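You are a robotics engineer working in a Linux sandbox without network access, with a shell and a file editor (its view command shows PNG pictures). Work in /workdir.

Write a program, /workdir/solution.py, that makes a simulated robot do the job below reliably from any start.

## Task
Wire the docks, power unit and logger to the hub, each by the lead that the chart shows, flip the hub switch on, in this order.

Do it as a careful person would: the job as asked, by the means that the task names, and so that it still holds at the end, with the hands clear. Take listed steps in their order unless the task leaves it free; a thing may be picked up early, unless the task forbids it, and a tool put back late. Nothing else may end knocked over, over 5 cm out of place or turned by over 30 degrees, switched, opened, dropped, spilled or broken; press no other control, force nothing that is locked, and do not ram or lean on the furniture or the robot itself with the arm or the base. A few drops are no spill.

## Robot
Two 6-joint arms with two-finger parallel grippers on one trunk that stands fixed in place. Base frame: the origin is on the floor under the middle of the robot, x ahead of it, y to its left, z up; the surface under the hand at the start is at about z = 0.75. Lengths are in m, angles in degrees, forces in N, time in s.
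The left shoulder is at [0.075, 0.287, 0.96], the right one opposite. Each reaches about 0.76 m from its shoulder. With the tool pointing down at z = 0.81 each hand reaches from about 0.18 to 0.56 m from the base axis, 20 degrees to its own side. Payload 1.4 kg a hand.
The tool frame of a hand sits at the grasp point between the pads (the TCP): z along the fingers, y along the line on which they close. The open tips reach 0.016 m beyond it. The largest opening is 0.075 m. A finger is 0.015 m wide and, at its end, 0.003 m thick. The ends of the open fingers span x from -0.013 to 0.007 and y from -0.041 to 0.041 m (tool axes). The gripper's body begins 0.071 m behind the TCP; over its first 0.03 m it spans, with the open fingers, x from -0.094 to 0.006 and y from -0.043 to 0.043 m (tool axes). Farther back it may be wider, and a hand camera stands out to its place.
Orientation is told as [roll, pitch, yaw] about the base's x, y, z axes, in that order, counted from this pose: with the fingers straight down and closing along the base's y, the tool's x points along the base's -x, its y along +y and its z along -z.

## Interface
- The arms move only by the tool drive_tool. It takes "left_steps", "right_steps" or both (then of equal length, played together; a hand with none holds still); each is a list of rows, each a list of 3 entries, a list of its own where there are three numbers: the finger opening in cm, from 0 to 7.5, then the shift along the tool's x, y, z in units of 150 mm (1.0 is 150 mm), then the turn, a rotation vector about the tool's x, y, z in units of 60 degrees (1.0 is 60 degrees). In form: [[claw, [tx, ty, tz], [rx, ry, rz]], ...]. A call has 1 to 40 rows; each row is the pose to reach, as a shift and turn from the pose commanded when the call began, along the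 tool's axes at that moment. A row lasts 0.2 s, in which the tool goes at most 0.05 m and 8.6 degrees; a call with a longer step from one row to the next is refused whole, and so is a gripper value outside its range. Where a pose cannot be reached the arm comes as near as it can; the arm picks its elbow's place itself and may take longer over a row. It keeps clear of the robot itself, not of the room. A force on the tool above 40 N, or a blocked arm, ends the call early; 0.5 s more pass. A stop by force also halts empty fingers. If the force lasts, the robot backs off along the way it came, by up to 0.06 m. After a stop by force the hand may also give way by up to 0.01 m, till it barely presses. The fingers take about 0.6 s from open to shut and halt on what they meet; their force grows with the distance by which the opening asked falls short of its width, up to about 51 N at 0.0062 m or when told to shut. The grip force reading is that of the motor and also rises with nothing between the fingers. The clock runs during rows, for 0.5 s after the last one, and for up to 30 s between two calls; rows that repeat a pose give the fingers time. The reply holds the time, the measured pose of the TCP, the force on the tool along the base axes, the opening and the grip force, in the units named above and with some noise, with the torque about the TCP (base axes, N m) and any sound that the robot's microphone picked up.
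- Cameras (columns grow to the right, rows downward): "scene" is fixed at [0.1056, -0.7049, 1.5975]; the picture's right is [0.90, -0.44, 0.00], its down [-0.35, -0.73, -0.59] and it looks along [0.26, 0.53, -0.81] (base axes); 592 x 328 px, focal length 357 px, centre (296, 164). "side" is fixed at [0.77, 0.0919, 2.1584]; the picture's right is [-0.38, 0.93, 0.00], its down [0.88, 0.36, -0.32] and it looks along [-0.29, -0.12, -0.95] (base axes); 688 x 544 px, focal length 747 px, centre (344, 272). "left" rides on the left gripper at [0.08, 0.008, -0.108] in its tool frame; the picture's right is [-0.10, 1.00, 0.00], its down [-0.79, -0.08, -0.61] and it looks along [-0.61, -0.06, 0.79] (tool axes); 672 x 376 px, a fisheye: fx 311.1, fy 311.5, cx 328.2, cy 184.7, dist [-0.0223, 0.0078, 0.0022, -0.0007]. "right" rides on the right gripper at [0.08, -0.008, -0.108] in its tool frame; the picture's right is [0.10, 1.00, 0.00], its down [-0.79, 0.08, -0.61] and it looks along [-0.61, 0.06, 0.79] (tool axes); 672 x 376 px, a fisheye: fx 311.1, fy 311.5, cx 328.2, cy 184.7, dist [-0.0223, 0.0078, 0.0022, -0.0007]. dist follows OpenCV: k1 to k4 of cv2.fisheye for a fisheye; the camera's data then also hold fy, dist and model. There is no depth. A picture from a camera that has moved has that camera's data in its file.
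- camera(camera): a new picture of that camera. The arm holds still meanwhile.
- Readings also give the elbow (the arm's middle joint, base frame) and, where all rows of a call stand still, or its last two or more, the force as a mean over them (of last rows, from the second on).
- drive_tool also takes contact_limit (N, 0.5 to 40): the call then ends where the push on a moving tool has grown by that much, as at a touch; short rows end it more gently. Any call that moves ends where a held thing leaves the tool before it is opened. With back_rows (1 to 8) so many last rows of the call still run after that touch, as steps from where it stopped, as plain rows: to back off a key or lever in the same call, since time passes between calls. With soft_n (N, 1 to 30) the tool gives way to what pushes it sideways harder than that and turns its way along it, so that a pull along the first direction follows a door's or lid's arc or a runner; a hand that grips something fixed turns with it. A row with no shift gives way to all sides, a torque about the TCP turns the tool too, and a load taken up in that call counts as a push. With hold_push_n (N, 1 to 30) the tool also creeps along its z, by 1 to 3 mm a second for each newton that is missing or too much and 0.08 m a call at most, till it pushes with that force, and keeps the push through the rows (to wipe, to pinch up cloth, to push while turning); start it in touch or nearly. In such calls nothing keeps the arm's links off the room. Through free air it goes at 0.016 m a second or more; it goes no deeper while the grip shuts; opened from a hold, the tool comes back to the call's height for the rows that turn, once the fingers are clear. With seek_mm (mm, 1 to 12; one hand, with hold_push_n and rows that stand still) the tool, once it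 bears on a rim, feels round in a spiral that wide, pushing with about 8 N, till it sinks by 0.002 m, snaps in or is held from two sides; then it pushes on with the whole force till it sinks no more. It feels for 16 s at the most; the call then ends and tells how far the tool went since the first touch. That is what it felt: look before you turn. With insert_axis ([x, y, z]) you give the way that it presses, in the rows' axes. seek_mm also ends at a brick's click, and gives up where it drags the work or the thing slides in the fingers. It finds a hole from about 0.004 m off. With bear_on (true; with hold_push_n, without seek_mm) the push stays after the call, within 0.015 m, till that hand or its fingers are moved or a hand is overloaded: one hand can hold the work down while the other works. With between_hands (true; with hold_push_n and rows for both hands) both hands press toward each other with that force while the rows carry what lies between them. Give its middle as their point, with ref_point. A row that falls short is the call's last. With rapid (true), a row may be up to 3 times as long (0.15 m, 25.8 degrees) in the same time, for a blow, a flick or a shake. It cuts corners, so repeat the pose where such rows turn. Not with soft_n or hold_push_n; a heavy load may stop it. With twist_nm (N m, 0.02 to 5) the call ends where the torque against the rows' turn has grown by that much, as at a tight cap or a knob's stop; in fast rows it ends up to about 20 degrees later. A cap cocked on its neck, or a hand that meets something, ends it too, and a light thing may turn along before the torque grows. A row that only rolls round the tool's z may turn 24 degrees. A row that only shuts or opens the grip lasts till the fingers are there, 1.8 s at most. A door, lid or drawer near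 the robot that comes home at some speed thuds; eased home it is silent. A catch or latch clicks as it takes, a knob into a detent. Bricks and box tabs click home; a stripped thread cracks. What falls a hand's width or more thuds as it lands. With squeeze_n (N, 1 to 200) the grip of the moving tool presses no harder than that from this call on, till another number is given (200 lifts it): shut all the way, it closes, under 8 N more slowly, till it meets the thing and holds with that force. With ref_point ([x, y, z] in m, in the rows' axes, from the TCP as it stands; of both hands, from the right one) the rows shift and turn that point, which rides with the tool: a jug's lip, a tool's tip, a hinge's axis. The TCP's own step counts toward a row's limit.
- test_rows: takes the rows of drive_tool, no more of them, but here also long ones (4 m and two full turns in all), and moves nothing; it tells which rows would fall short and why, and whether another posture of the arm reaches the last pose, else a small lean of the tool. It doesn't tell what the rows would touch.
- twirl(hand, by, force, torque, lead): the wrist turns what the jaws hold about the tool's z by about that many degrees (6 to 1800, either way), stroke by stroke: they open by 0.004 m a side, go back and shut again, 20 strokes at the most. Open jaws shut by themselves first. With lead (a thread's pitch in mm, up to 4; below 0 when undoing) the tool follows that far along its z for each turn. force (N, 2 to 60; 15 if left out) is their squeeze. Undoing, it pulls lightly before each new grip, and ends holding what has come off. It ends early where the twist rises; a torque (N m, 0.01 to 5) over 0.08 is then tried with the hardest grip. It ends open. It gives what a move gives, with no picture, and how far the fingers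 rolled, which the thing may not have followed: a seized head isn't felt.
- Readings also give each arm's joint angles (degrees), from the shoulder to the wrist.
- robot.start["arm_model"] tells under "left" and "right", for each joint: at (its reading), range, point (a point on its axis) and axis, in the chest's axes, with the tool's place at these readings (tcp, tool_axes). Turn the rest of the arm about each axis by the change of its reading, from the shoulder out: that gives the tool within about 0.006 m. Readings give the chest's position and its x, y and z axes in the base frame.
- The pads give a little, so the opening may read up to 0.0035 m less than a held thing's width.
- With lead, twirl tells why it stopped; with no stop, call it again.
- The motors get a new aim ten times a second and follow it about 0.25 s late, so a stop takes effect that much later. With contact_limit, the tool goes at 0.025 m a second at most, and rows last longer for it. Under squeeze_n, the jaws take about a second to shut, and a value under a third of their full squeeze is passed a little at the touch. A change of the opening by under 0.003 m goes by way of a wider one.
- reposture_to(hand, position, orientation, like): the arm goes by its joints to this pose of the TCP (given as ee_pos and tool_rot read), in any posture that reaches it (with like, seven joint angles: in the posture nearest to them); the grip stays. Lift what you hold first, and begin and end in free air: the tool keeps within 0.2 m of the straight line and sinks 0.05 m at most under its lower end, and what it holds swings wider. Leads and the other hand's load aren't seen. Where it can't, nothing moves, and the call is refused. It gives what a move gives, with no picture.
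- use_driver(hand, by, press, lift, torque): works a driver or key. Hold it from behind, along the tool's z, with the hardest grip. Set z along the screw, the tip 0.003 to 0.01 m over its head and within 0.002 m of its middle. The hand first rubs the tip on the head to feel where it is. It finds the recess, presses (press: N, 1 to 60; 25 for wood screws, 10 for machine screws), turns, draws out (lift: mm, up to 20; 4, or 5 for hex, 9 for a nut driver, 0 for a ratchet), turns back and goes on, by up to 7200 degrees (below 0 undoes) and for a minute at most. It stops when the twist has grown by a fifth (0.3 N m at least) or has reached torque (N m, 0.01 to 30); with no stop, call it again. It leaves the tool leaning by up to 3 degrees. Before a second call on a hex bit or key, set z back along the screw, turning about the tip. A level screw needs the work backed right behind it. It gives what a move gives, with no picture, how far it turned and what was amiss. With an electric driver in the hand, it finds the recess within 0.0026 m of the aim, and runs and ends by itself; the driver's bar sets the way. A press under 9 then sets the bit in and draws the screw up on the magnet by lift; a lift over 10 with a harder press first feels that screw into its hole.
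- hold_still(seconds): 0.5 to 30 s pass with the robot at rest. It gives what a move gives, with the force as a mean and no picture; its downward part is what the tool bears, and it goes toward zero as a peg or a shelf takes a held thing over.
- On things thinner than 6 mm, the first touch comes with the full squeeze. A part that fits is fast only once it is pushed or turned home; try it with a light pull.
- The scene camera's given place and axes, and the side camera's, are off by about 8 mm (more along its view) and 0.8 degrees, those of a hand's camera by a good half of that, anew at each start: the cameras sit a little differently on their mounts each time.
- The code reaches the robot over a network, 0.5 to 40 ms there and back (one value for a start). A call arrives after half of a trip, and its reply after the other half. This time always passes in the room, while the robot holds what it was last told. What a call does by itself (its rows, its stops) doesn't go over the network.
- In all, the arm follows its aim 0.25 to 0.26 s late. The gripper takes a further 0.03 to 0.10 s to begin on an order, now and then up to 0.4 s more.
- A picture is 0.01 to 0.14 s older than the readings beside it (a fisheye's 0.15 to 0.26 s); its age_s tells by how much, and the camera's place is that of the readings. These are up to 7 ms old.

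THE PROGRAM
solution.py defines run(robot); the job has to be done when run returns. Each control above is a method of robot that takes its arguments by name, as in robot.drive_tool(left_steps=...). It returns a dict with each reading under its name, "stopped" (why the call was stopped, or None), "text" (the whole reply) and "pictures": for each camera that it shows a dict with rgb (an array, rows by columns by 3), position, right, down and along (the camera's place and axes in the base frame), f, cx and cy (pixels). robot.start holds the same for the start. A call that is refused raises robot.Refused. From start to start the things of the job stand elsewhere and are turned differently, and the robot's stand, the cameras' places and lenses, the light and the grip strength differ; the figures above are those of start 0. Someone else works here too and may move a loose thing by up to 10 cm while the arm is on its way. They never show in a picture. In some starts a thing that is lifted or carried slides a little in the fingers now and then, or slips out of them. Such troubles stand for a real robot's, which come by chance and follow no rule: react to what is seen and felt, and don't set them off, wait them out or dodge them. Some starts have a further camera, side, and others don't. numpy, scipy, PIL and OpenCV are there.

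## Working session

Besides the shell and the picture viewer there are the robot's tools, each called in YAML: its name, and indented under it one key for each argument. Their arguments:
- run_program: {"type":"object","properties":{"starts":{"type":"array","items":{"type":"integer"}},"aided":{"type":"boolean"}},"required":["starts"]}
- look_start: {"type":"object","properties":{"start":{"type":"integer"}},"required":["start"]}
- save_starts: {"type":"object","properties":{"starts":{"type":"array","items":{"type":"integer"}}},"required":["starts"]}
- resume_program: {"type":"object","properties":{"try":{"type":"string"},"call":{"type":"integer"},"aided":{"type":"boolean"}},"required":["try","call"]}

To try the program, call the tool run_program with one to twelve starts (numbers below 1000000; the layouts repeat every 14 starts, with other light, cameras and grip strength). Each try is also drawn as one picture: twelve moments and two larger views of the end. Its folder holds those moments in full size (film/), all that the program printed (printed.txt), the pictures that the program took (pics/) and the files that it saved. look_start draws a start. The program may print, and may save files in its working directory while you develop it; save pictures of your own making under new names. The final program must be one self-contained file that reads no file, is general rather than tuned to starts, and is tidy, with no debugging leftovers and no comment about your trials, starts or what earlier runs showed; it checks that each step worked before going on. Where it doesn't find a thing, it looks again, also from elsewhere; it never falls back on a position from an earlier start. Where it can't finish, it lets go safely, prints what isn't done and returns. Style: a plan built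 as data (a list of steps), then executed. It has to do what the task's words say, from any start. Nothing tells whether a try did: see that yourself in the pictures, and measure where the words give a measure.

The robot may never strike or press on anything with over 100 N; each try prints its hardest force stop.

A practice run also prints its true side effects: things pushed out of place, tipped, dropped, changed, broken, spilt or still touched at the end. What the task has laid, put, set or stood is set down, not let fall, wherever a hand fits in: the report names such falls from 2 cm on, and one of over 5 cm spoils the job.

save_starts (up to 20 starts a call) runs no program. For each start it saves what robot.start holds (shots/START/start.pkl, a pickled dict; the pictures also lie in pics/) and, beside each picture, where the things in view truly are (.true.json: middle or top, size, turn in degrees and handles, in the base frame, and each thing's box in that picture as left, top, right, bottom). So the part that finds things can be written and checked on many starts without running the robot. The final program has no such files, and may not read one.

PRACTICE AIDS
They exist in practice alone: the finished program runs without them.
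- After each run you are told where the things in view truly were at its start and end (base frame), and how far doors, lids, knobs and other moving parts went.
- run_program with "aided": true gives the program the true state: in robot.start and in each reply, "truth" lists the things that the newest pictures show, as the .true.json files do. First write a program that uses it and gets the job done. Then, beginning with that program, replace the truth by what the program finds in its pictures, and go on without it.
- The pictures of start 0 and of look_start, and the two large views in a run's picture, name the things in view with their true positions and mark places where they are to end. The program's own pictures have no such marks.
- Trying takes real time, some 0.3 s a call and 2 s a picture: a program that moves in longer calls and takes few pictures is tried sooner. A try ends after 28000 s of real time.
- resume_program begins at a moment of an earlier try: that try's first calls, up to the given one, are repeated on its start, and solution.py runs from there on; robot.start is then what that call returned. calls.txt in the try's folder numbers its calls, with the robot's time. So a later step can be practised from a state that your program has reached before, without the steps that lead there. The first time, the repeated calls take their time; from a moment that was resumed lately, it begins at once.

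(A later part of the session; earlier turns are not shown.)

```bash
cd /workdir; cat src/e_arm.py
```

```text
# ---------------------------------------------------------------- the arms

JOINT_LOW = np.array([-148, -88, 2, -88, 20, -118.0])
JOINT_HIGH = np.array([173, 118, 175, 88, 160, 118.0])
STIFFNESS = np.array([80, 80, 80, 11, 10, 10.0])
SHOULDER = {hand: np.array([0.06, 0.3 * SIDE[hand], 0.96]) for hand in HANDS}
UPPER_ARM, FOREARM, WRIST = 0.264, np.array([0.245, 0, 0.06]), 0.074
WRIST_TO_TCP = np.array([0.044, 0, 0.1663])
LINK_MASS = np.array([1.5, 1.0, 0.47, 0.4, 0.75])
LENS = np.array([0.08, 0, -0.108])
PAD = np.array([-0.002, 0, 0.008])
GAZE = np.array([-0.37, 0, 0.93])
FINGERTIP = np.array([0.0056, 0.0016, 0.0124])
TRUNK = np.array([[-0.2, -0.41, 0.795, 0.147, 0.41, 0.845], [-0.04, -0.04, 0, 0.04, 0.04, 2],
                  [0, 0.26, 0.8, 0.1, 0.34, 1], [0, -0.34, 0.8, 0.1, -0.26, 1]])
OPEN = 0.075
MOST_ROWS = 21  # keeps the turn within one call under half a circle
FENCE = 0.56  # the arms keep this near to the hub on either side
NOWHERE = np.array([[9, 9, -9.0]])


def chain(hand, q):
    """The joints' points and axes, and the tool's pose, at the joint angles q."""
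    s, q = SIDE[hand], np.moveaxis(q, -1, 0)
    frame, points, axes = Pose(np.broadcast_to(SHOULDER[hand], q.shape[1:] + (3,))), [], []
    for axis, angle, link in ((-s * Z, q[0], 0.02 * X), (Y, q[1], UPPER_ARM * Z), (Y, q[2] - 90, FOREARM),
                              (Y, q[3], WRIST * X), (s * Z, q[4] - 90, 0 * X), (-s * X, q[5], 0 * X)):
        points.append(frame.p)
        axes.append(frame.R @ axis)
        turn = frame.R @ about(axis, angle)
        frame = Pose(frame.p + turn @ link, turn)
    turn = frame.R @ np.column_stack([-Z, Y, X])
    return np.stack(points, -2), np.stack(axes, -2), Pose(frame.p + turn @ WRIST_TO_TCP, turn)


def joints_for(hand, tool):
    """The joint angles for a tool pose, and the length by which the arm could reach farther."""
    s = SIDE[hand]
    x, y, z = np.moveaxis(tool @ -WRIST_TO_TCP - SHOULDER[hand], -1, 0)
    heading = np.arctan2(y, x)
    R = spin(-heading[..., None] * Z) @ tool.R
    swing, pitch = np.arcsin(np.clip(R[..., 1, 2], -1, 1)), np.arctan2(-R[..., 2, 2], R[..., 0, 2])
    out, up = np.hypot(x, y) - 0.02 - WRIST * np.cos(pitch), z + WRIST * np.sin(pitch)
    a, b, span = UPPER_ARM, norm(FOREARM), np.hypot(out, up)
    elbow = np.arccos(np.clip((span ** 2 - a * a - b * b) / (2 * a * b), -1, 1))
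    upper = np.arctan2(up, out) + np.arctan2(b * np.sin(elbow), a + b * np.cos(elbow))
    fore = upper - elbow - np.arctan2(FOREARM[2], FOREARM[0])
    rolled = spin(-swing[..., None] * Z) @ spin(-pitch[..., None] * Y) @ R
    roll = np.arctan2(rolled[..., 1, 0], -rolled[..., 2, 0])
    q = np.stack([-s * heading, np.pi / 2 - upper, upper - fore, pitch + fore, np.pi / 2 + s * swing, -s * roll], -1)
    return np.degrees(q), a + b - span


def wrist_turn(hand, q):
    """The tool's rotation at the joint angles q. The sign of its quaternion tells a whole turn from none."""
    s, q = SIDE[hand], q.T
    return (Rotation.from_euler("ZY", np.stack([-s * q[0], q[1:4].sum(0) - 90], -1), degrees=True)
            * Rotation.from_euler("ZXY", np.stack([s * (q[4] - 90), -s * q[5], 0 * q[5] + 90], -1), degrees=True))


def gravity_torques(points, axes, tool):
    centres = np.stack([points[..., 1:3, :].mean(-2), points[..., 2:4, :].mean(-2), points[..., 4, :],
                        points[..., 4, :], tool @ [-0.04, 0, -0.11]], -2)
    moments = np.cross(centres[..., None, :, :] - points[..., None, :], -9.81 * Z) * LINK_MASS[:, None]
    return (np.triu(np.ones((6, 5)), -1) * dot(moments, axes[..., None, :])).sum(-1)


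class Calibration:
    """Where a hand truly is on the bench, learned from what its camera sees of the devices.

    The terms: the camera's shift and turn on its mount, each joint's offset, each joint's sag
    for a newton metre, and the shift and turn of the arm's foot.
    """

    SPREAD = np.array([0.004, 0.004, 0.007] + [0.007] * 3 + [0.03] * 6 + [1e-6, 0.001, 0.002, 0.006, 0.006, 1e-6]
                      + [0.07, 0.07, 0.004] + [0.003, 0.003, 0.015])
    SLACK = np.diag([0.0004 ** 2] * 3 + [0.0015 ** 2] * 3)

    def __init__(self, hand, mount):
        self.hand, self.mount = hand, mount
        self.terms = np.zeros(len(self.SPREAD))
        self.covariance = np.diag(self.SPREAD ** 2)
        self.sightings, self.tips = [], (np.zeros((0, len(self.terms))), np.zeros(0))

    def foot(self):
        """The base frame as this arm has it, on the bench."""
        root, turn = SHOULDER[self.hand], spin(self.terms[21:])
        return Pose(root - turn @ root + self.terms[18:21] - WORK_AREA, turn)

    def lens(self):
        """The camera's pose in the tool's frame."""
        return self.mount @ Pose(self.terms[:3], spin(self.terms[3:6]))

    def misreading(self, q):
        return np.degrees(self.terms[6:12] + self.terms[12:18] * gravity_torques(*chain(self.hand, q)))

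    def tool(self, q):
        """The true pose at the joint readings q."""
        return self.foot() @ chain(self.hand, q + self.misreading(q))[2]

    def joints(self, tool):
        """The joint readings at a true pose."""
        q = joints_for(self.hand, self.foot().inv() @ tool)[0]
        return q - self.misreading(q)

    def room(self, tool):
        """Degrees left to the nearest limit of a joint, or of the reach."""
        q, spare = joints_for(self.hand, self.foot().inv() @ tool)
        q = q - np.degrees(self.terms[6:12])
        return np.minimum(np.minimum(q - JOINT_LOW, JOINT_HIGH - q).min(-1), 700 * spare)

    def camera(self, q):
        """The camera's true pose, and how it changes with the terms."""
        points, axes, tool = chain(self.hand, q)
        torques = gravity_torques(points, axes, tool)[..., None, :]
        camera, foot = self.tool(q) @ self.lens(), self.foot()
        points, axes = foot @ points, axes @ foot.R.T
        levers = camera.p[..., None, :] - points
        slope = np.zeros(q.shape + self.terms.shape)
        slope[..., :3, :3] = slope[..., 3:, 3:6] = camera.R
        slope[..., 6:12] = np.concatenate([np.cross(axes, levers), axes], -1).swapaxes(-1, -2)
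        slope[..., 12:18] = slope[..., 6:12] * torques
        slope[..., 18:] = np.eye(6)
        slope[..., :3, 21:] = np.cross(np.eye(3), levers[..., :1, :]).swapaxes(-1, -2)
        return camera, slope

    def learn(self, q, camera, information):
        doubt = np.linalg.inv(0.5 * information + np.eye(6)) + self.SLACK
        self.sightings.append((q, camera, np.linalg.inv(doubt)))
        self.solve()

    def learn_tips(self, pictures, gap):
        """Ties the camera to the fingertips, which stay dark in all its pictures while the rest changes."""
        light, picture = np.exp(np.max([picture.log.mean(-1) for picture in pictures], 0)), pictures[0]
        tips = (FINGERTIP + gap / 2 * Y) * [[1, 1, 1], [1, -1, 1]]
        expected, found = picture.project(tips, self.lens()), []
        for x, y in np.rint(expected).astype(int) - 14:
            patch = cv2.resize(light[y:y + 29, x:x + 29], None, fx=4, fy=4, interpolation=cv2.INTER_CUBIC)
            dark = patch < (np.percentile(patch, 5) + np.percentile(patch[:40], 30)) / 2
            labels = cv2.connectedComponents(dark.astype(np.uint8))[1]
            rows, columns = np.nonzero(labels == np.bincount(labels[dark]).argmax())
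            found.append(np.array([columns[rows < rows.min() + 8].mean(), rows.min()]) / 4 + [x, y] - 0.375)
        miss = (found - expected).ravel()
        note('tips', miss.round(1))  #D
        if np.abs(miss).max() < 10 and np.abs(miss[:2] - miss[2:]).max() < 4:
            moved = (self.lens() @ Pose().nudged(1e-5 * np.eye(6))).inv() @ tips
            slope = np.zeros((4, len(self.terms)))
            slope[:, :6] = (picture.project(moved, Pose()) - expected).reshape(6, 4).T / 1e-5
            self.tips = slope / 0.8, (miss + slope @ self.terms) / 0.8
            self.solve()

    def solve(self):
        tip_slope, tip_places = self.tips
        prior = np.diag(self.SPREAD ** -2.0) + tip_slope.T @ tip_slope
        postures, cameras, weights = zip(*self.sightings)
        postures, cameras, weights = np.array(postures), Pose.join(cameras), np.array(weights)
        for _ in range(3):
            model, slope = self.camera(postures)
            miss = model.minus(cameras)
            surprise = np.einsum("ni,nij,nj->n", miss, weights, miss) * (len(postures) > 4)
            weighted = slope.swapaxes(1, 2) @ weights / (1 + surprise / 30)[:, None, None]
            self.covariance = np.linalg.inv((weighted @ slope).sum(0) + prior)
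            pull = np.einsum("nij,nj->i", weighted, miss) + prior @ self.terms - tip_places @ tip_slope
            self.terms = self.terms - self.covariance @ pull


class Hand:
    """A hand's shape in its tool frame at one opening: fingers, body, motor and camera."""

    END = ((0.007, 0.016, 0.003), (-0.007, 0.016, 0.003), (-0.013, 0.013, 0.003))
    SEEN_END = ((0.002, 0.0155, 0.002), (-0.006, 0.0155, 0.002))
    KINK = ((0.006, -0.01, 0.006), (-0.028, -0.01, 0.005))
    ROOT = ((0.007, -0.058, 0.028), (-0.07, -0.058, 0.02))

    def __init__(self, gap):
        def fingers(profile, spacing):
            return [Solid([[x, s * (gap / 2 + y), z] for x, z, thick in profile for y in (0, thick)], spacing)
                    for s in (1, -1)]

        camera = np.vstack([box_corners(LENS - [0.008, 0.018, 0.026], LENS + [0.02, 0.018, 0.006]),
                            box_corners((-0.012, -0.004, -0.124), (-0.01, 0.004, -0.114))])
        rest = fingers(self.KINK + self.ROOT, 0.025) + [
            Solid(box_corners((-0.097, -0.046, -0.1), (0.008, 0.046, -0.058)), 0.035),
            Solid(box_corners((-0.075, -0.032, -0.2), (-0.012, 0.032, -0.1)), 0.05), Solid(camera, 0.04)]
        self.solids = fingers(self.END + self.KINK, 0.007) + rest
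        self.seen = fingers(self.SEEN_END + self.KINK, 0.01) + rest
        self.points = np.concatenate([solid.points for solid in self.solids])
        self.sides = np.repeat([1, -1, 1, -1, 0, 0, 0], [len(solid.points) for solid in self.solids])[:, None]
        self.balls = np.array([[x, s * y, z, radius] for s in (1, -1) for x, y, z, radius in (
            (-0.004, gap / 2 + 0.002, 0.004, 0.013), (-0.015, gap / 2 + 0.004, -0.022, 0.021),
            (-0.028, gap / 2 + 0.008, -0.048, 0.028), (-0.018, 0.022, -0.08, 0.033), (-0.072, 0.022, -0.08, 0.033))]
            + [[-0.044, 0, -0.125, 0.04], [-0.044, 0, -0.17, 0.042], [0.03, 0, -0.12, 0.02], [0.085, 0, -0.117, 0.028]])

    def distance(self, points):
        return np.min([solid.distance(points) for solid in self.solids], 0)


@lru_cache(None)
def hand_of_millimetres(gap):
    return Hand(gap / 1000)


def hand_shape(gap):
    return hand_of_millimetres(round(1000 * gap))


class Arm:
    """One arm. Poses are true ones on the bench; aim is the commanded pose as the robot reads it."""

    WRIST_BALLS = [11, 14, 15, 16, 17, 18]

    def __init__(self, rig, hand):
        self.rig, self.hand = rig, hand
        self.aim, self.opening = self.read, min(self.gap, OPEN)
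        self.load, self.sag, self.resting, self.failures = None, np.zeros(6), False, []
        self.model = Calibration(hand, self.read.inv() @ Picture(rig.robot.start["pictures"][hand]).given)

    def reading(self, name):
        return self.rig.readings[f"{self.hand}_{name}"]

    @property
    def read(self):
        turn = Rotation.from_euler("xyz", self.reading("tool_rot"), degrees=True).as_matrix()
        return Pose(self.reading("ee_pos"), turn @ DOWN)

    @property
    def gap(self):
        return self.reading("finger_gap")

    @property
    def q(self):
        return joints_for(self.hand, self.read)[0]

    @property
    def aim_q(self):
        return joints_for(self.hand, self.aim)[0]

    @property
    def pose(self):
        return self.model.tool(self.q)

    @property
    def other(self):
        return self.rig.arms[OTHER[self.hand]]

    def winding(self, plugs, grips):
        """360 where the arm, with these grips, has turned a plug once more than its pose tells; else 0."""
        wrist = wrist_turn(self.hand, self.model.joints(plugs @ grips))
        return 360 * (dot(wrist.as_quat(), (plugs.rotation() * grips.rotation()).as_quat()) < 0)

    def twist(self):
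        """The twist of the lead in hand, but for a constant."""
        plug = self.pose @ self.load.pose
        return self.load.twists(plug) + self.winding(plug, self.load.pose.inv())

    def rows(self, reads):
        steps = self.aim.inv() @ reads
        return {self.hand + "_steps": [[100 * self.opening, list(p / 0.15), list(turn / 60)]
                                       for p, turn in zip(steps.p, np.degrees(rotvec(steps.R)))]}

    def drive(self, postures, step=0.04, pressing=False):
        """Goes through these joint postures, each in one row or more; returns what the robot said."""
        rows, last = [], self.aim_q
        for q in np.clip(postures, np.minimum(JOINT_LOW, last), np.maximum(JOINT_HIGH, last)):
            path = chain(self.hand, np.linspace(last, q, 9))[2]
            change = path[1:].minus(path[:-1])
            count = int(8 * max(norm(change[:, :3]).max() / step, np.degrees(norm(change[:, 3:]).max()) / 8)) + 1
            rows += list(np.linspace(last, q, count + 1)[1:])
            last = q
        said, self.resting = "", False
        for first in range(0, len(rows), MOST_ROWS):
            reads = chain(self.hand, np.array(rows[first:first + MOST_ROWS]))[2]
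            short = re.search(r"\(row (\d+): ([^;]*)", self.rig.call("test_rows", **self.rows(reads))["text"])
            if short:
                if "other arm" not in short[2]:
                    self.failures += [(rows[first + int(short[1]) - 1], 12)] * 2
                raise Obstructed(f"the {self.hand} arm cannot go there: {short[2]}")
            before = self.load and self.twist()
            reply = self.rig.call("drive_tool", **self.rows(reads))
            said += reply["text"]
            self.aim = self.read if reply["stopped"] else reads[-1]
            if self.load:
                self.load.twist = wrapped(self.load.twist + self.twist() - before, 720)
                self.load.follow(self.pose @ self.load.pose)
            if reply["stopped"] and not (pressing and "blocked" in reply["stopped"]):
                raise Trouble(reply["stopped"])
        return said

    def grip(self, opening):
        self.opening = opening
        if self.rig.call("drive_tool", **self.rows(Pose.join([self.aim] * 2)))["stopped"]:
            self.aim = self.read
        return self.gap

    def balls(self, q):
        """Balls that cover the hand and the arm: their middles and radii."""
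        joints, _, tool = chain(self.hand, q + np.degrees(self.model.terms[6:12]))
        hand = hand_shape(max(self.opening, 0.012)).balls
        links = [joints[..., a, :] + share * (joints[..., a + 1, :] - joints[..., a, :])
                 for a, share in ((3, 0), (2, 0.75), (2, 0.5), (2, 0.25), (2, 0), (1, 0.5), (1, 0))]
        middles = np.concatenate([tool @ hand[:, :3], np.stack(links, -2)], -2)
        return self.model.foot() @ middles, np.concatenate([hand[:, 3], np.full(len(links), 0.045)])

    def crowding(self, q, lead=NOWHERE):
        """A cost for nearing the trunk, the fence, the standing leads, a loose lead, and postures that failed."""
        middles, radii = self.balls(q)
        trunk = (box_distance(self.model.foot().inv() @ middles, TRUNK) - radii)[..., :-3].min(-1)
        fence = (np.abs(middles[..., 1]) + radii)[..., :-3].max(-1) - FENCE
        cost = np.minimum(np.maximum(0.032 - trunk, 0) / 0.01, 3) ** 2 + (np.maximum(fence, 0) / 0.01) ** 2
        for points, margin, weight in ((self.rig.cords, 0.01, 50), (lead, 0.015, 150)):
            cost = cost + weight * np.maximum(margin + radii - ball_distance(middles, points, 0), 0).max(-1)
        return cost + sum(3 * np.exp(-dot(q - failed, q - failed) / width ** 2) for failed, width in self.failures)

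    def risk(self, q, alone=False, lead=NOWHERE):
        """A cost for nearing anything; over 10 is a touch."""
        return self.nearness(q, alone) + self.crowding(q, lead)

    def nearness(self, q, alone=False):
        """The part of the risk that comes from the table, the devices and the other arm."""
        middles, radii = self.balls(q)
        gaps = np.minimum(middles[..., 2], box_distance(middles, self.rig.boxes))
        if not alone:
            gaps = np.minimum(gaps, ball_distance(middles, *self.other.balls(self.other.q)))
        return 10 * (np.maximum(0.03 - (gaps - radii).min(-1), 0) / 0.03) ** 3

    def travel(self, tool):
        """Goes to a pose through free air, by the best of many ways."""
        goal, count = self.model.joints(tool), 120
        for scatter in (1, 1.5, 2):
            start = self.aim_q
            shares = (RANDOM.uniform(0, 0.5, (count, 2)) + [0, 0.5])[..., None]
            detour = RANDOM.normal([-0.015, 0, 0.06], 0.05, (count, 1, 3)) + RANDOM.normal(0, 0.025, (count, 2, 3))
            vias = self.model.tool(start + shares * (goal - start))
            vias = vias.shifted(detour * np.linspace(0, 1.5 * scatter, count)[:, None, None])
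            ways = np.concatenate([np.tile(start, (count, 1, 1)), self.model.joints(vias), np.tile(goal, (count, 1, 1))], 1)
            path = np.linspace(ways[:, :-1], ways[:, 1:], 7, axis=2).reshape(count, -1, 6)
            near, tools = self.nearness(path), self.model.tool(path)
            if self.load:
                near = near + self.load.strain(tools @ self.load.pose)
            risks = near + self.crowding(path, NOWHERE if self.load else self.rig.lead)
            lengths = norm(np.diff(tools.p, axis=1)) + 0.002 * np.abs(np.diff(path, axis=1)).max(-1)
            costs = (lengths * (3 + 10 * risks[:, 1:])).sum(1) + risks.max(1)
            costs[(self.model.room(vias).min(1) < 1) | (near.max(1) > max(10, near[0, [0, -1]].max() + 1))] = np.inf
            best = costs.argmin()
            note(self.hand, 'travel', mm(tool.p), best, round(costs[best], 1), risks[best, [0, -1]].round(1), round(risks[best].max(), 1))  #D
            if np.isfinite(costs[best]):
                with suppress(Obstructed):
                    self.drive([*ways[best, 1:], *self.shaken(goal)[3:]], 0.03 if self.load else 0.04)
                    self.sag = np.zeros(6)
                    return
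        self.failures.append((goal, 20))
        raise Trouble(f"the {self.hand} arm has no free way")

    def viewpoint(self, target, distance, liking, alone):
        """The cost and pose of the best free place to see the target from; liking judges lines of sight."""
        count = 2500
        turns = tool_axes(RANDOM.uniform(-150, 150, count), RANDOM.uniform(-40, 70, count))
        farther, aside = RANDOM.uniform(0, 0.8, count) ** 2, RANDOM.normal(0, 0.12, count)
        gaze = unit(GAZE + aside[:, None] * Y) * distance * (1 + farther[:, None])
        tools = Pose(target - (turns @ (LENS + gaze)[..., None])[..., 0], turns)
        keep = self.model.room(tools) > 4
        if not keep.any():
            return np.inf, None
        tools, other = tools[keep], self.other.pose.inv()
        q, sights = self.model.joints(tools), unit(target - tools @ LENS)
        blocked = hidden(np.tile(target, (len(q), 1)), tools @ LENS, self.rig.boxes) + (not alone) * np.any(
            [solid.hit(other @ target, -sights @ other.R.T) < distance for solid in hand_shape(self.other.gap).seen], 0)
        costs = (self.risk(q, alone, self.rig.lead) + 5 * blocked + 0.005 * np.abs(q - self.aim_q).max(-1) - liking(sights)
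                 + 3 * (farther + aside ** 2)[keep] + 0.3 * np.abs(tools.x[:, 1]))
        return costs.min(), tools[costs.argmin()]

    @staticmethod
    def shaken(q, shake=1.0):
        """Postures that die away round q, so that the joints' friction lets them come to rest there."""
        return [q + shake * size * np.array([1, 1, 1, 2, 2, 2]) for size in (0.5, -0.4, 0.3, -0.2, 0.1, 0)]

    def line(self, end, spacing=0.015):
        start = self.model.tool(self.aim_q)
        change = end.minus(start)
        shares = np.linspace(0, 1, int(norm(change[:3]) / spacing) + 2)[1:, None]
        return list(self.model.joints(start.nudged(shares * change)))

    def slide(self, tool, step=0.02):
        """Goes straight to a pose."""
        return self.drive(self.line(tool, step), 1.1 * step)

    def settle(self, tool, within=0.001, shake=1.0, point=PAD, tries=4):
        """Brings a point of the tool to rest as at this pose, making up for the joints' sag and friction."""
        goal, errors = self.model.joints(tool), []
        for k in range(tries):
            q = goal + self.sag
            self.drive(self.line(self.model.tool(q)) + self.shaken(q, shake), 0.02)
            errors.append(mm(self.pose @ point - tool @ point))  #D
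            if norm(self.pose @ point - tool @ point) < within:
                break
            self.sag = np.clip(self.sag + 0.7 * (goal - self.q), -2.5, 2.5)
        note(self.hand, 'settle', *errors, self.sag.round(2))  #D

    def pressing(self, tool, point, force):
        """The postures to command so that a point of the tool presses with this force."""
        q = self.model.joints(tool)
        points, axes, _ = chain(self.hand, q)
        foot = self.model.foot()
        levers = (tool @ point)[..., None, :] - foot @ points
        return q + np.degrees(np.cross(axes @ foot.R.T, levers) @ force / STIFFNESS)

    def rest(self):
        """Goes out of the way, up in front of its shoulder."""
        if not self.resting:
            self.travel(self.model.foot() @ Pose([0.29, 0.33 * SIDE[self.hand], 1.0], tool_axes(0, 5)))
        self.resting = True

    def look(self):
        """A picture from the hand's camera, placed on the bench as well as the devices allow."""
        picture = Picture(self.rig.call("camera", camera=self.hand)["pictures"][self.hand])
        q = joints_for(self.hand, picture.given @ self.model.mount.inv())[0]
        guess, slope = self.model.camera(q)
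        picture.pose = guess
        for solid in hand_shape(self.gap).seen[:5]:
            picture.cover(solid, self.model.tool(q), ["black"], 0.001)
        for solid in hand_shape(self.other.gap).seen:
            picture.cover(solid, self.other.pose, ["black"], 0.001)
        doubt = slope @ self.model.covariance @ slope.T + 4 * self.model.SLACK
        stage = min((len(self.model.sightings) + 2) // 3, 2)
        starts = guess.nudged(RANDOM.multivariate_normal(np.zeros(6), doubt, 30) * (np.arange(30) > 0)[:, None])
        if stage == 0:
            match_bench(picture, doubt)
            starts = Pose().nudged(RANDOM.normal(size=(60, 6)) * ([0.002] * 3 + [0.025] * 2 + [0.005])) @ picture.pose
        fits = []
        for picture.pose in starts[:2] if stage == 2 else starts:
            fits.append((*fit_camera(picture, guess, doubt, [10, 7, 5, 4, 3, 2, 2][stage:]), picture.pose))
        agree, share, information, picture.pose = max(fits, key=lambda fit: fit[0])
        picture.quality = agree, round(share, 2)  #D
        picture.guess = guess  #D
        if agree >= (60, 50, 25)[stage] and share > (0.72, 0.62, 0.5)[stage]:
            pull = np.linalg.solve(doubt, picture.pose.minus(guess))
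            alone = picture.pose.nudged(np.linalg.solve(information + np.linalg.inv(20 * doubt), pull))
            self.model.learn(q, alone, information)
        else:
            picture.pose = guess
        picture.tool = picture.pose @ self.model.lens().inv()
        for box, colours in zip(self.rig.boxes, self.rig.paints):
            picture.cover(box_solid(*box), Pose(), colours, 0.001)
        return picture


class Rig:
    """The robot with its newest readings, and what is in its way: boxes, standing leads and the loose lead."""

    def __init__(self, robot):
        self.robot, self.readings = robot, dict(robot.start)
        self.arms = {hand: Arm(self, hand) for hand in HANDS}
        self.boxes, self.paints, self.cords, self.lead = FIXTURES, FIXTURE_PAINT, NOWHERE, NOWHERE
        self.popped = False  # a plug was heard to come out of its socket

    def call(self, name, **arguments):
        try:
            reply = getattr(self.robot, name)(**arguments)
        except self.robot.Refused as refusal:
            raise Trouble(f"{name} was refused: {refusal}")
        self.readings.update(reply)
        self.popped |= bool(re.search(r"heard:.*\bpop", reply["text"]))
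        return reply
```

```bash
cd /workdir; cat src/f_plan.py; cat src/dbg.py
```

```text
# ---------------------------------------------------------------- choosing grips
# A plug lies flat but goes in upright, and a hand cannot lean that far at the table. So it is
# mostly passed from hand to hand: one holds the front of its body, the other the rear.
# A grip is the tool's pose in the plug's frame.

SLANTS = np.repeat([35, 45, 58, 72, 90, 108, 123, -52, -70, -90, -115], 4)
TURNS = about(Z, np.tile([0, 90, 180, 270], len(SLANTS) // 4)) @ about(Y, -SLANTS)
STATIONS = np.arange(-0.031, 0.004, 0.002)
CENTRE = len(STATIONS) // 2
PAD_OUTLINE = ConvexHull([corner[:2] for corner in Hand.END + Hand.KINK]).equations
STAND_OFF = 0.06
PLAY = 0.013
SNUG = 0.004
HANDOVER_COST = 2.0
ROUND_PICK_COST = 4.0  # a round plug tends to turn in a grip that was taken on the table
TAUT = 0.26
SURVEY = np.array([[-0.16, y, 0] for y in (0, 0.2, -0.2, 0.36, -0.36)] + [[0.03, y, 0] for y in (0, 0.25, -0.25)])


def grip_gap(plug, grips):
    return np.where(np.abs(grips.y[..., 0]) > 0.75, *plug.size)


def contact(plug, grips):
    """Points on the two sides that face the pads, in the tool's frame, and which of them the pads cover."""
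    across, along = np.meshgrid(np.linspace(-0.42, 0.42, 6), np.linspace(-BODY + 0.0005, -0.0005, 25))
    sides = [np.stack([s + 0 * across, across], -1) for s in (0.5, -0.5)]
    wide, thin = (np.concatenate([np.dstack([side[..., ::order] * plug.size, along]).reshape(-1, 3) for side in sides])
                  for order in (1, -1))
    points = grips.inv() @ np.where((np.abs(grips.y[..., 0]) > 0.75)[..., None, None], wide, thin)
    return points, (points[..., ::2] @ PAD_OUTLINE[:, :2].T + PAD_OUTLINE[:, 2]).max(-1) < 0


def weakness(plug, grips):
    """A cost for the pads covering little of the plug, and for bending its lead."""
    covered = contact(plug, grips)[1]
    share = covered.reshape(covered.shape[:-1] + (2, -1)).mean(-1).min(-1)
    area = share * BODY * np.sqrt(0.009 * (plug.size.sum() - grip_gap(plug, grips)))
    slant = degrees_between(grips.z, Z)
    return np.where(area > 35e-6, (70e-6 / (area + 1e-9)) ** 2 + (np.maximum(60 - slant, 0) / 30) ** 2, np.inf)


def hand_points(tools, gaps):
    shape = hand_shape(0)
    return tools @ (shape.points + shape.sides * Y * np.asarray(gaps)[..., None, None] / 2)


def above_table(tools, openings):
    """The tool poses, lifted as far as needed to keep the fingers out of the table."""
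    tips = tools @ (np.array([[x, s, z] for x, z, _ in Hand.END + Hand.KINK for s in (0.5, -0.5)])
                    * np.stack(np.broadcast_arrays(1, np.asarray(openings) + 0.004, 1), -1)[..., None, :])
    return tools.shifted(np.maximum(-tips[..., 2].min(-1), 0)[..., None] * Z)


def clearance(tools, gaps, boxes):
    """The hand's distance from the table and the devices, less what its turn may be off by."""
    points, lever = hand_points(tools, gaps), norm(hand_shape(0).points - PAD)
    above = np.where(lever > 0.04, points[..., 2], 1)
    return (np.minimum(above, box_distance(points, boxes[boxes[:, 5] > 0.01])) - 0.04 * lever).min(-1)


def hands_apart(plug, one, two):
    """The least distance between two hands on one plug, while either comes or goes; two holds many grips."""
    least = np.inf
    for still, moving in ((one, two), (two, one)):
        shut, other = (float(np.ravel(grip_gap(plug, grip))[0]) - 0.001 for grip in (still, moving))
        for gap, back in ((other, 0), (other + PLAY, 0), (other + PLAY, 0.015), (other + PLAY, 0.04)):
            between = still.inv() @ moving.backed(back)
            for place, a, b in ((between, shut, gap), (between.inv(), gap, shut)):
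                points = (place @ hand_shape(b).points).astype(np.float32)
                least = np.minimum(least, (hand_shape(a).distance(points) - 0.05 * norm(points - PAD)).min(-1))
    return least


def squeeze(apart):
    return np.where(apart > 0.0005, (np.maximum(0.004 - apart, 0) / 0.002) ** 2, np.inf)


def cramp(room):
    return np.where(room > 3, (8 / np.maximum(room, 3)) ** 2, np.inf)


class Load:
    """A plug to be put into one of these sockets.

    spot is where it is thought to be on the bench, and pose where it is in the hand that holds it.
    far is the other end of its lead, which is either fast in a socket or trails over the table.
    twist is how far the lead has been twisted since the plug was picked up, and doubt how unsure pose is.
    strikes are places at which the plug was sought in vain.
    """

    def __init__(self, rig, colour, plug, sockets):
        self.rig, self.colour, self.plug, self.sockets, self.socket = rig, colour, plug, sockets, sockets[0]
        self.spot, self.pose, self.far, self.fast = SURVEY[0], None, None, False
        self.twist, self.doubt, self.strikes, self.handled = 0.0, 2, NOWHERE, False

    @property
    def seats(self):
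        """The plug's poses in the socket."""
        return Pose(SOCKETS[self.socket], about(Z, np.arange(0, 360, 15 if self.plug.round else 180)) @ DOWN)

    def strike(self, spot, times):
        self.strikes = np.vstack([self.strikes] + [spot] * times)

    def may_lie_at(self, spots):
        near = not self.fast or norm(spots - self.far) < CORD + 0.04
        return (near & (np.abs(spots[..., 0] + 0.06) < 0.27) & (np.abs(spots[..., 1]) < FENCE)
                & (box_distance(spots, self.rig.boxes[self.rig.boxes[:, 5] > 0.01]) > 0.002)
                & ((norm(spots[..., None, :2] - self.strikes[:, :2]) < 0.015).sum(-1) < 3))

    def follow(self, pose):
        """Notes where the plug is now, and the likely course of its lead."""
        rear, self.spot = pose @ CORD_END, pose.p * [1, 1, 0]
        if not self.fast:
            away = (-pose.z if self.far is None else self.far - rear) * [1, 1, 0]
            self.far = rear * [1, 1, 0] + unit(away) * min(norm(away), np.sqrt(max(TAUT ** 2 - rear[2] ** 2, 1e-4)))
        self.rig.lead = slack_lead(rear, -pose.z, self.far, Z if self.fast else unit((rear - self.far) * [1, 1, 0]))[3:]

    def strain(self, poses):
        """A cost for the plug nearing anything, and for its lead getting taut or being dragged."""
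        middles = poses @ MIDDLE
        near = 0.04 - np.minimum(middles[..., 2], box_distance(middles, self.rig.boxes))
        span = norm(poses @ (CORD_END - 0.025 * Z) - self.far - 0.025 * Z) + 0.05
        pull = np.maximum(span - CORD + 0.04, 0)
        return 10 * (np.maximum(near, 0) / 0.025) ** 3 + (10 * (pull / 0.04) ** 2 if self.fast else 4 * pull)

    def twists(self, poses):
        """The lead's twist with the plug at these poses, but for a constant and for whole turns of the arm."""
        along = unit((poses.p - self.far) * [1, 1, 0])
        untwisted = shortest_turn(along, poses.z) * shortest_turn(Z, along)
        rest = (untwisted.inv() * poses.rotation()).as_quat()
        return np.degrees(2 * np.arctan2(rest[..., 2], rest[..., 3]))

    def kink(self, twist):
        """A cost for twist, which makes the lead throw loops."""
        return np.minimum((twist / 120) ** 4, 15) * (1 if self.fast else 0.25)


class Planner:
    """Finds the cheapest chain of grips from where a plug is to its socket.

    The grips stand in a table with a row for each turn and a column for each station along the plug.
    places are poses of the plug in free air, at which it may pass from hand to hand.
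    """

    def __init__(self, rig):
        self.rig, self.blocks = rig, {}
        self.places = Pose(RANDOM.uniform([-0.2, -0.15, 0.09], [-0.05, 0.22, 0.22], (5000, 3)),
                           Rotation.random(5000, random_state=RANDOM).as_matrix())
        self.grips = Pose(STATIONS[:, None] * Z - (TURNS @ PAD)[:, None], TURNS[:, None])
        self.reach = {hand: [self.reach_with(arm, grip) for grip in self.grips[:, CENTRE]] for hand, arm in rig.arms.items()}

    def reach_with(self, arm, grip):
        """For each of the places: the cost of holding the plug there with this grip, and the arm's winding."""
        return self.hold_cost(arm, self.places @ grip), arm.winding(self.places, grip)

    @staticmethod
    def hold_cost(arm, tools):
        """The cost of a hand being at these poses, and of backing away from them."""
        cost = cramp(np.minimum(arm.model.room(tools), arm.model.room(tools.backed(STAND_OFF))))
        fine = np.isfinite(cost)
        for back in (0, STAND_OFF) if fine.any() else ():
            cost[fine] += 0.5 * arm.risk(arm.model.joints(tools[fine].backed(back)), alone=True)
        return cost

    def picks(self, arm, load, pose, pictures):
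        """Ways to pick the plug up: cost, row and column of the grip, tool pose, the plug's width and the play."""
        plug, count = load.plug, 12000
        rows, columns = RANDOM.choice(np.flatnonzero(np.abs(SLANTS) > 50), count), RANDOM.integers(len(STATIONS), size=count)
        level = Pose.from_axes(pose.p, np.cross(Z, pose.z) * np.sign(np.cross(Z, pose.z) @ pose.x + 1e-9), pose.z)
        roll = np.degrees(np.arctan2(level.x @ pose.y, level.x @ pose.x))
        rough = RANDOM.random((2, count)) < 0.4
        rolls = wrapped(roll, 90) * (1 if plug.round else RANDOM.random(count) ** 0.3)
        slips = rough[0] * RANDOM.normal(0, 14, count)
        skews = rough[1] * RANDOM.normal(0, 25, count)
        tools = pose.turned(about(Z, skews) @ about(pose.z, rolls + slips), MIDDLE) @ self.grips[rows, columns]
        costs = (slips / 40 if plug.round else (rolls + slips) / 16) ** 2 + (skews / 18) ** 2 + cramp(arm.model.room(tools))
        keep = np.flatnonzero(np.isfinite(costs) & (tools.z[:, 2] < -0.4) & (np.abs(tools.y[:, 2]) < 0.6))[:2500]
        if not len(keep):
            return None
        rows, columns, costs, tools = rows[keep], columns[keep], costs[keep], tools[keep]
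        points, covered = contact(plug, pose.inv() @ tools)
        widths, plays = 2 * (np.abs(points[..., 1]) * covered).max(1), RANDOM.choice([0.007, 0.01, 0.015], len(keep))
        coming = above_table(tools, widths + plays)
        costs = (costs + (0.015 - plays) / 0.008 + weakness(plug, pose.inv() @ above_table(tools, widths + SNUG))
                 + self.hold_cost_near(arm, coming, widths + plays, self.rig.lead))
        landing = np.array([[x, s, 0.013] for x in (-0.012, -0.003, 0.006) for s in (-0.5, -0.38, 0.38, 0.5)])
        spots = coming @ (landing * np.stack([1 + 0 * plays, widths + plays + 0.005, 1 + 0 * plays], -1)[:, None])
        others = [[picture.sample(picture.project(spots), picture.likeness(colour)) for picture in pictures]
                  for colour in DOCK_Y if colour != load.colour]
        return costs + np.min(others, 1).max(0).sum(-1), rows, columns, tools, widths, plays

    def hold_cost_near(self, arm, tools, gaps, lead=NOWHERE):
        """As hold_cost, for a hand that works close to the table or the devices."""
        cost = cramp(np.minimum(arm.model.room(tools), arm.model.room(tools.backed(STAND_OFF))))
        fine = np.isfinite(cost)
        if fine.any():
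            tools, gaps = tools[fine], np.broadcast_to(gaps, cost.shape)[fine]
            room = np.minimum(clearance(tools, gaps, self.rig.boxes), clearance(tools.backed(0.02), gaps, self.rig.boxes))
            cost[fine] += (np.where(room > -0.001, (np.maximum(0.005 - room, 0) / 0.003) ** 2, np.inf)
                           + arm.crowding(arm.model.joints(tools), lead)
                           + 0.3 * arm.risk(arm.model.joints(tools.backed(STAND_OFF)), True, lead))
        return cost

    def seating(self, arm, plug, seat, grips):
        """For each grip, the cost of pressing the plug home at this seat."""
        slants = np.degrees(np.arctan2(grips.x[..., 2], grips.z[..., 2]))
        costs, usable = np.full(slants.shape, np.inf), (slants > 20) & (slants < 71)
        if usable.any():
            tools = seat @ grips[usable]
            give = np.abs(arm.pressing(tools, PAD, -14 * Z) - arm.model.joints(tools)).max(-1)
            costs[usable] = (self.hold_cost_near(arm, tools, grip_gap(plug, grips[usable]) + 0.009)
                             + cramp(arm.model.room(tools.shifted(0.04 * Z))) + (np.maximum(give - 6, 0) / 2.5) ** 2)
        return costs

    def block(self, plug, grips, one, two):
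        """The cost of nearness between the hands, for all stations of two rows of grips."""
        key = plug.name, one, two
        if key not in self.blocks or len(TURNS) in key:
            count = len(STATIONS)
            shifts = np.arange(1 - count, count)
            apart, far = np.zeros(len(shifts)), np.abs(shifts) > 3
            apart[far] = hands_apart(plug, grips[one, 0], grips[two, 0].shifted(0.002 * shifts[far, None] * Z))
            self.blocks[key] = squeeze(apart)[np.arange(count) - np.arange(count)[:, None] + count - 1]
        return self.blocks[key]

    def meeting(self, giver, load, grips, rough, detour):
        """The best pose of the plug for passing it between these two grips, and its cost."""
        twists = RANDOM.normal(size=(8, 30, 6)) * ([0.02] * 3 + [0.15] * 3)
        places = Pose.join([self.places[np.argsort(rough)[:30]].nudged(twists * np.linspace(0, 1, 8)[:, None, None])])
        costs, balls = detour(places), []
        for arm, grip in zip((giver, giver.other), grips):
            costs = costs + self.hold_cost(arm, places @ grip)
            balls.append([arm.balls(arm.model.joints(places @ grip.backed(back))) for back in (0, STAND_OFF)])
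        for one, two in ((0, 0), (0, 1), (1, 0)):
            for (middles, radii), others in ((balls[0][one], balls[1][two]), (balls[1][two], balls[0][one])):
                gap = (ball_distance(middles[:, Arm.WRIST_BALLS], *others) - radii[Arm.WRIST_BALLS]).min(-1)
                costs = costs + 3 * (np.maximum(0.035 - gap, 0) / 0.03) ** 3
        return costs.min(), places[costs.argmin()]

    def plan(self, load, pose, holder=None, pictures=()):
        """The next move for a plug at this pose, lying or held, or None: a dict with the arm and what it needs.

        The table of grips gets a row for the present grip. Then all its rows are listed a second time,
        for the same grips with one more whole turn in the lead.
        """
        plug, arms, size = load.plug, self.rig.arms, len(TURNS) + 1
        held = load.pose.inv() if holder else self.grips[0, CENTRE]
        extra = held.shifted((STATIONS - STATIONS[CENTRE])[:, None] * Z)
        grips = Pose(np.concatenate([self.grips.p, extra.p[None]]), np.concatenate([self.grips.R, extra.R[None]]))
        weak = weakness(plug, grips)
        weak[-1] = np.where((np.arange(len(STATIONS)) == CENTRE) & bool(holder), min(weak[-1, CENTRE], 4), np.inf)
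        weak = np.vstack([weak, weak])
        offset = load.twist - load.twists(pose) - (holder.winding(pose, held) if holder else 0)

        def twists(poses, winding):
            twist = np.abs(wrapped(offset + load.twists(poses) + winding, 720))
            return np.concatenate([twist, 360 - twist])

        def detour(places):
            turns = places.angle_to(pose) + np.min([places.angle_to(seat) for seat in load.seats], 0)
            return (load.strain(places) + 0.5 * load.kink(wrapped(offset + load.twists(places))) + (turns / 200) ** 2
                    + 4 * norm(places.p - pose.p) + 2 * norm(places.p - load.seats.p[0]))

        starts, reach, seatings = {}, {}, {}
        for hand, arm in arms.items():
            costs, windings = np.swapaxes(self.reach[hand] + [self.reach_with(arm, held)], 0, 1)
            reach[hand] = np.where(twists(self.places, windings) < 180, np.vstack([costs, costs]), np.inf)
            seatings[hand] = weak + [np.tile(self.seating(arm, plug, seat, grips), (2, 1))
                                     + load.kink(twists(seat, arm.winding(seat, grips[:, CENTRE])))[:, None] for seat in load.seats]
            if arm is holder:
                starts[hand] = weak[-1, [CENTRE]], [size - 1], [CENTRE]
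            elif not holder and (picks := self.picks(arm, load, pose, pictures)):
                costs, rows, columns, tools = picks[:4]
                taken = tools @ grips[rows, columns].inv()
                wound = twists(taken, arm.winding(taken, grips[rows, columns]))[:len(rows)] > 180
                starts[hand] = costs, rows + size * wound, *picks[2:]
        detours = detour(self.places)
        meets = {"left": np.array([(row + detours + reach["right"]).min(1) for row in reach["left"]])}
        meets["right"] = meets["left"].T
        covered = contact(plug, grips)[1].reshape(size, len(STATIONS), 2, 25, 6).any((2, 4))
        ahead = covered.argmax(-1)[:, :, None, None] > 24 - covered[..., ::-1].argmax(-1)
        ahead[-1] = True
        near = np.tile(np.where(ahead | ahead.transpose(2, 3, 0, 1), np.float32(0), np.float32(np.inf)), (2, 1, 2, 1))
        blocked, met = set(), {}
        for _ in range(400):
            to_go = [{hand: seatings[hand].min(0) for hand in HANDS}]
            for _ in range(2):
                to_go.append({hand: ((near + (to_go[-1][OTHER[hand]] + weak).astype(np.float32)).min(3)
                                     + meets[hand][:, None]).min(2) + HANDOVER_COST for hand in HANDS})
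            totals = {(passes, hand): start[0] + to_go[passes][hand][start[1], start[2]]
                      + ROUND_PICK_COST * (plug.round and not holder and not passes)
                      for passes in range(3) for hand, start in starts.items()}
            if not totals or min(total.min() for total in totals.values()) > 40:
                break
            passes, first = min(totals, key=lambda key: totals[key].min())
            choice, known, chain = totals[passes, first].argmin(), len(blocked) + len(met), []
            hand, row, column = first, starts[first][1][choice], starts[first][2][choice]
            for left in range(passes - 1, -1, -1):
                onward = to_go[left][OTHER[hand]] + weak + meets[hand][row][:, None]
                next_row, next_column = np.unravel_index((near[row, column] + onward).argmin(), weak.shape)
                one, two, key = row % size, next_row % size, (row, next_row)[::SIDE[hand]]
                if (one, two) not in blocked:
                    blocked |= {(one, two), (two, one)}
                    block = self.block(plug, grips, one, two)
                    near[one::size, :, two::size], near[two::size, :, one::size] = block[:, None], block.T[:, None]
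                elif key not in met:
                    meets["left"][key], met[key] = self.meeting(
                        arms[hand], load, (grips[one, column], grips[two, next_column]),
                        detours + reach[hand][row] + reach[OTHER[hand]][next_row], detour)
                chain.append({"place": met.get(key), "grips": grips[two], "station": next_column, "onward": onward[next_row]})
                chain[-1]['say'] = (hand, (np.r_[SLANTS, 0][one], one % 4, mm(STATIONS[column])), (np.r_[SLANTS, 0][two], two % 4, mm(STATIONS[next_column])), near[row, column][next_row, next_column].round(1), meets[hand][row, next_row].round(1), weak[next_row, next_column].round(1))  #D
                hand, row, column = OTHER[hand], next_row, next_column
            if len(blocked) + len(met) == known:
                move = {"arm": arms[first], "passes": chain, "seat": load.seats[seatings[hand][:, row, column].argmin()]}
                move.update(zip(("tool", "width", "play"), (values[choice] for values in starts[first][3:])))
                note('plan', first, passes, round(totals[passes, first].min(), 1), 'start', round(starts[first][0][choice], 1), 'seat', round(seatings[hand][:, row, column].min(), 1), 'twist', round(load.twist), round(twists(move["seat"], arms[hand].winding(move["seat"], grips[:, CENTRE]))[row]), len(blocked) // 2, len(met), *[str(c['say']) for c in chain])  #D
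                return move
        note('no plan', len(blocked) // 2, len(met), {k: round(v.min(), 1) for k, v in totals.items()})  #D
        return None


# ---- development aids
import pickle, os, time, glob, traceback
np.set_printoptions(precision=4,suppress=True,linewidth=250)
cv2.setNumThreads(1)
COUNT=[0]; T0=time.time(); GLANCE=[True]; SHOWS=[0]
_call=Rig.call
def _logged(self,name,**a):
    r=_call(self,name,**a); COUNT[0]+=1
    if not isinstance(self.robot,Fake):
        with open('log.pkl','ab') as f: pickle.dump((COUNT[0],name,a,{k:v for k,v in r.items() if k!='pictures' or name=='camera'}),f)
        if name=='test_rows' and 'short' in r['text']: note('   test:',extra(r)[:160])
        if name!='camera' and name!='test_rows' and extra(r).strip(' |'): note('   robot:',extra(r)[:300])
    return r
Rig.call=_logged
class Fake:
    Refused=KeyError
    def __init__(s,start): s.start=pickle.load(open(f'/workdir/shots/{start}/start.pkl','rb')) if isinstance(start,int) else start
    def camera(s,camera): return s.next
def extra(r): return ' | '.join(l for l in r['text'].split('\n') if not l.startswith(('left_','right_','chest','clock','stops so far')) and 'joints allow' not in l)
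def mm(v): return np.round(np.asarray(v,float)*1000,1)
def tw(v): return f'{mm(v[:3])}mm {np.round(np.degrees(v[3:]),1)}deg'
def desc(P): return f'{mm(P@MIDDLE)} yaw {np.degrees(np.arctan2(-P.z[0],P.z[1])):.1f} dip {-np.degrees(np.arcsin(P.z[2])):.1f} roll {np.degrees(np.arcsin(P.x[2])):.1f}'
def note(*a):
    with open('notes.txt','a') as f: print(f'[{COUNT[0]} {time.time()-T0:.0f}s]',*[str(x).replace('np.float64','').replace('np.float32','').replace('np.int64','') for x in a],file=f)
def draw_plug(im,pic,cam,plug,pose,sc=1,off=(0,0),col=(0,255,255)):
    eye=pose.inv()@cam.p
    for (a,b,n1,n2),cr in zip(plug.edges,plug.crease):
        f1,f2=(eye-a)@n1>0,(eye-a)@n2>0
        if f1!=f2 or (f1 and cr):
            px=(pic.project(pose@np.array([a,b]),cam)-off+.5)*sc-.5
            cv2.line(im,*[tuple(np.rint(p*8).astype(int).tolist()) for p in px],col,1,cv2.LINE_AA,3)
def crop_plug(pic,cam,plug,pose,half=55,sc=2,raw=False):
    c=np.rint(pic.project(pose@MIDDLE,cam)).astype(int).clip(-50,750); off=c-half
    im=cv2.warpAffine(pic.rgb[...,::-1],np.float32([[sc,0,(-off[0]+.5)*sc-.5],[0,sc,(-off[1]+.5)*sc-.5]]),(2*half*sc,)*2,flags=cv2.INTER_CUBIC)
    if not raw: draw_plug(im,pic,cam,plug,pose,sc,off,(255,0,255))
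    return im
_vinit=View.__init__
def _vi(self,picture,colour,place,origin=Pose(),slack=0.0007,in_hand=False):
    _vinit(self,picture,colour,place,origin,slack,in_hand); self.args=(colour,place,(np.array(origin.p),np.array(origin.R)),slack)
View.__init__=_vi
_pinit=Picture.__init__
def _pi(self,data): _pinit(self,data); self.data={k:v for k,v in data.items()}
Picture.__init__=_pi
def show(name,views,plug,pose,guess):
    os.makedirs('show',exist_ok=True); SHOWS[0]+=1; P=lambda p:(np.array(p.p),np.array(p.R))
    pickle.dump(([(v.picture.data,P(v.picture.pose),v.picture.depth.astype(np.float16),v.picture.behind[v.args[0]],v.args) for v in views],plug.name,P(pose),P(guess)),open(f'show/{COUNT[0]:04d}_{SHOWS[0]:03d}_{name}.pkl','wb'))
    im=np.hstack([crop_plug(v.picture,v.camera,plug,pose) for v in views])
    cv2.putText(im,f'{COUNT[0]} {name}',(2,12),0,0.45,(255,255,255),1); cv2.imwrite(f'show/{COUNT[0]:04d}_{SHOWS[0]:03d}_{name}.png',im)
def glance(rig,name):
    if not GLANCE[0]: return
    os.makedirs('glance',exist_ok=True)
    im=rig.call('camera',camera='scene')['pictures']['scene']['rgb'][...,::-1].copy()
    cv2.putText(im,f'{COUNT[0]} {name}',(2,12),0,0.45,(0,255,255),1); cv2.imwrite(f'glance/{COUNT[0]:04d}_{name}.png',im)
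def job_state(job):
    rig=job.rig; P=lambda p:(np.array(p.p),np.array(p.R))
    return dict(arms={h:(a.model.terms,a.model.covariance,[(q,*P(c),w) for q,c,w in a.model.sightings],P(a.model.mount),P(a.aim),a.opening,a.model.tips,a.resting) for h,a in rig.arms.items()},
        lead=rig.lead,arches=job.arches,readings={k:v for k,v in rig.readings.items() if k not in('pictures','truth')},
        seated={s:(l.colour,l.plug.name,l.far,P(seat),l.fast) for s,(l,seat) in job.seated.items()})
def save_state(job):
    job.rig.call('hold_still',seconds=0.5); pickle.dump(job_state(job),open(f'state_{len(job.seated)}_{COUNT[0]}.pkl','wb'))
    if len(job.seated)>=UNTIL[0]: raise SystemExit
PLUGS={p.name:p for p in (USB_A,USB_B,USB_C,BARREL)}
UNTIL=[99]
def restore(job,name,planner=True):
    d=pickle.load(open(name,'rb')); rig=job.rig
    for h,(t,c,s,mount,aim,op,tips,resting) in d['arms'].items():
        a=rig.arms[h]; a.aim,a.opening,a.resting=Pose(*aim),op,resting
        m=a.model=Calibration(h,Pose(*mount)); m.terms,m.covariance,m.tips=t,c,tips
        m.sightings=[(q,Pose(cp,cR),w) for q,cp,cR,w in s]
    rig.readings.update(d['readings'])
    if planner: job.planner=Planner(rig)
    rig.lead,job.arches=d.get('lead',NOWHERE),d.get('arches',{})
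    for s,(c,n,far,seat,*fast) in d['seated'].items():
        l=Load(rig,c,PLUGS[n],[s]); l.far=far; l.fast=bool(fast and fast[0]); job.seated[s]=l,Pose(*seat)
    job.note_obstacles()
def develop(robot,steps=range(99),resume=None,until=99):
    job=Job(robot); UNTIL[0]=until
    if resume:
        f=glob.glob(f'/workdir/runs/{resume[0]}/state_*_{resume[1]}.pkl')[0]; restore(job,f); COUNT[0]=resume[1]
    for k in steps:
        if k>=len(PLAN): break
        step,*arguments=PLAN[k]; note('=====',k,step,*arguments[:1])
        try:
            getattr(job,step)(*arguments)
            if k==0: save_state(job)
        except SystemExit: break
        except Exception as e:
            note('FAILED',traceback.format_exc()[-1200:] if not isinstance(e,Trouble) else e); print('failed at',k,e); glance(job.rig,'failed'); job.rig.lead=NOWHERE
            job.ends=[e for e in job.ends if e[2] in job.seated]
            try: job.empty_hands()
            except Exception as e: note('FAILED again',e)
        if job.holder: break
    import resource; print('seated',len(job.seated),'calls',COUNT[0],'time',round(time.time()-T0),'cpu',round(time.process_time()),'MB',resource.getrusage(0).ru_maxrss//1024)
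_jinit=Job.__init__
def _ji(self,robot):
    if 'left' not in robot.start.get('pictures',{}): robot.start['pictures']=Fake(0).start['pictures']
    _jinit(self,robot)
Job.__init__=_ji
```

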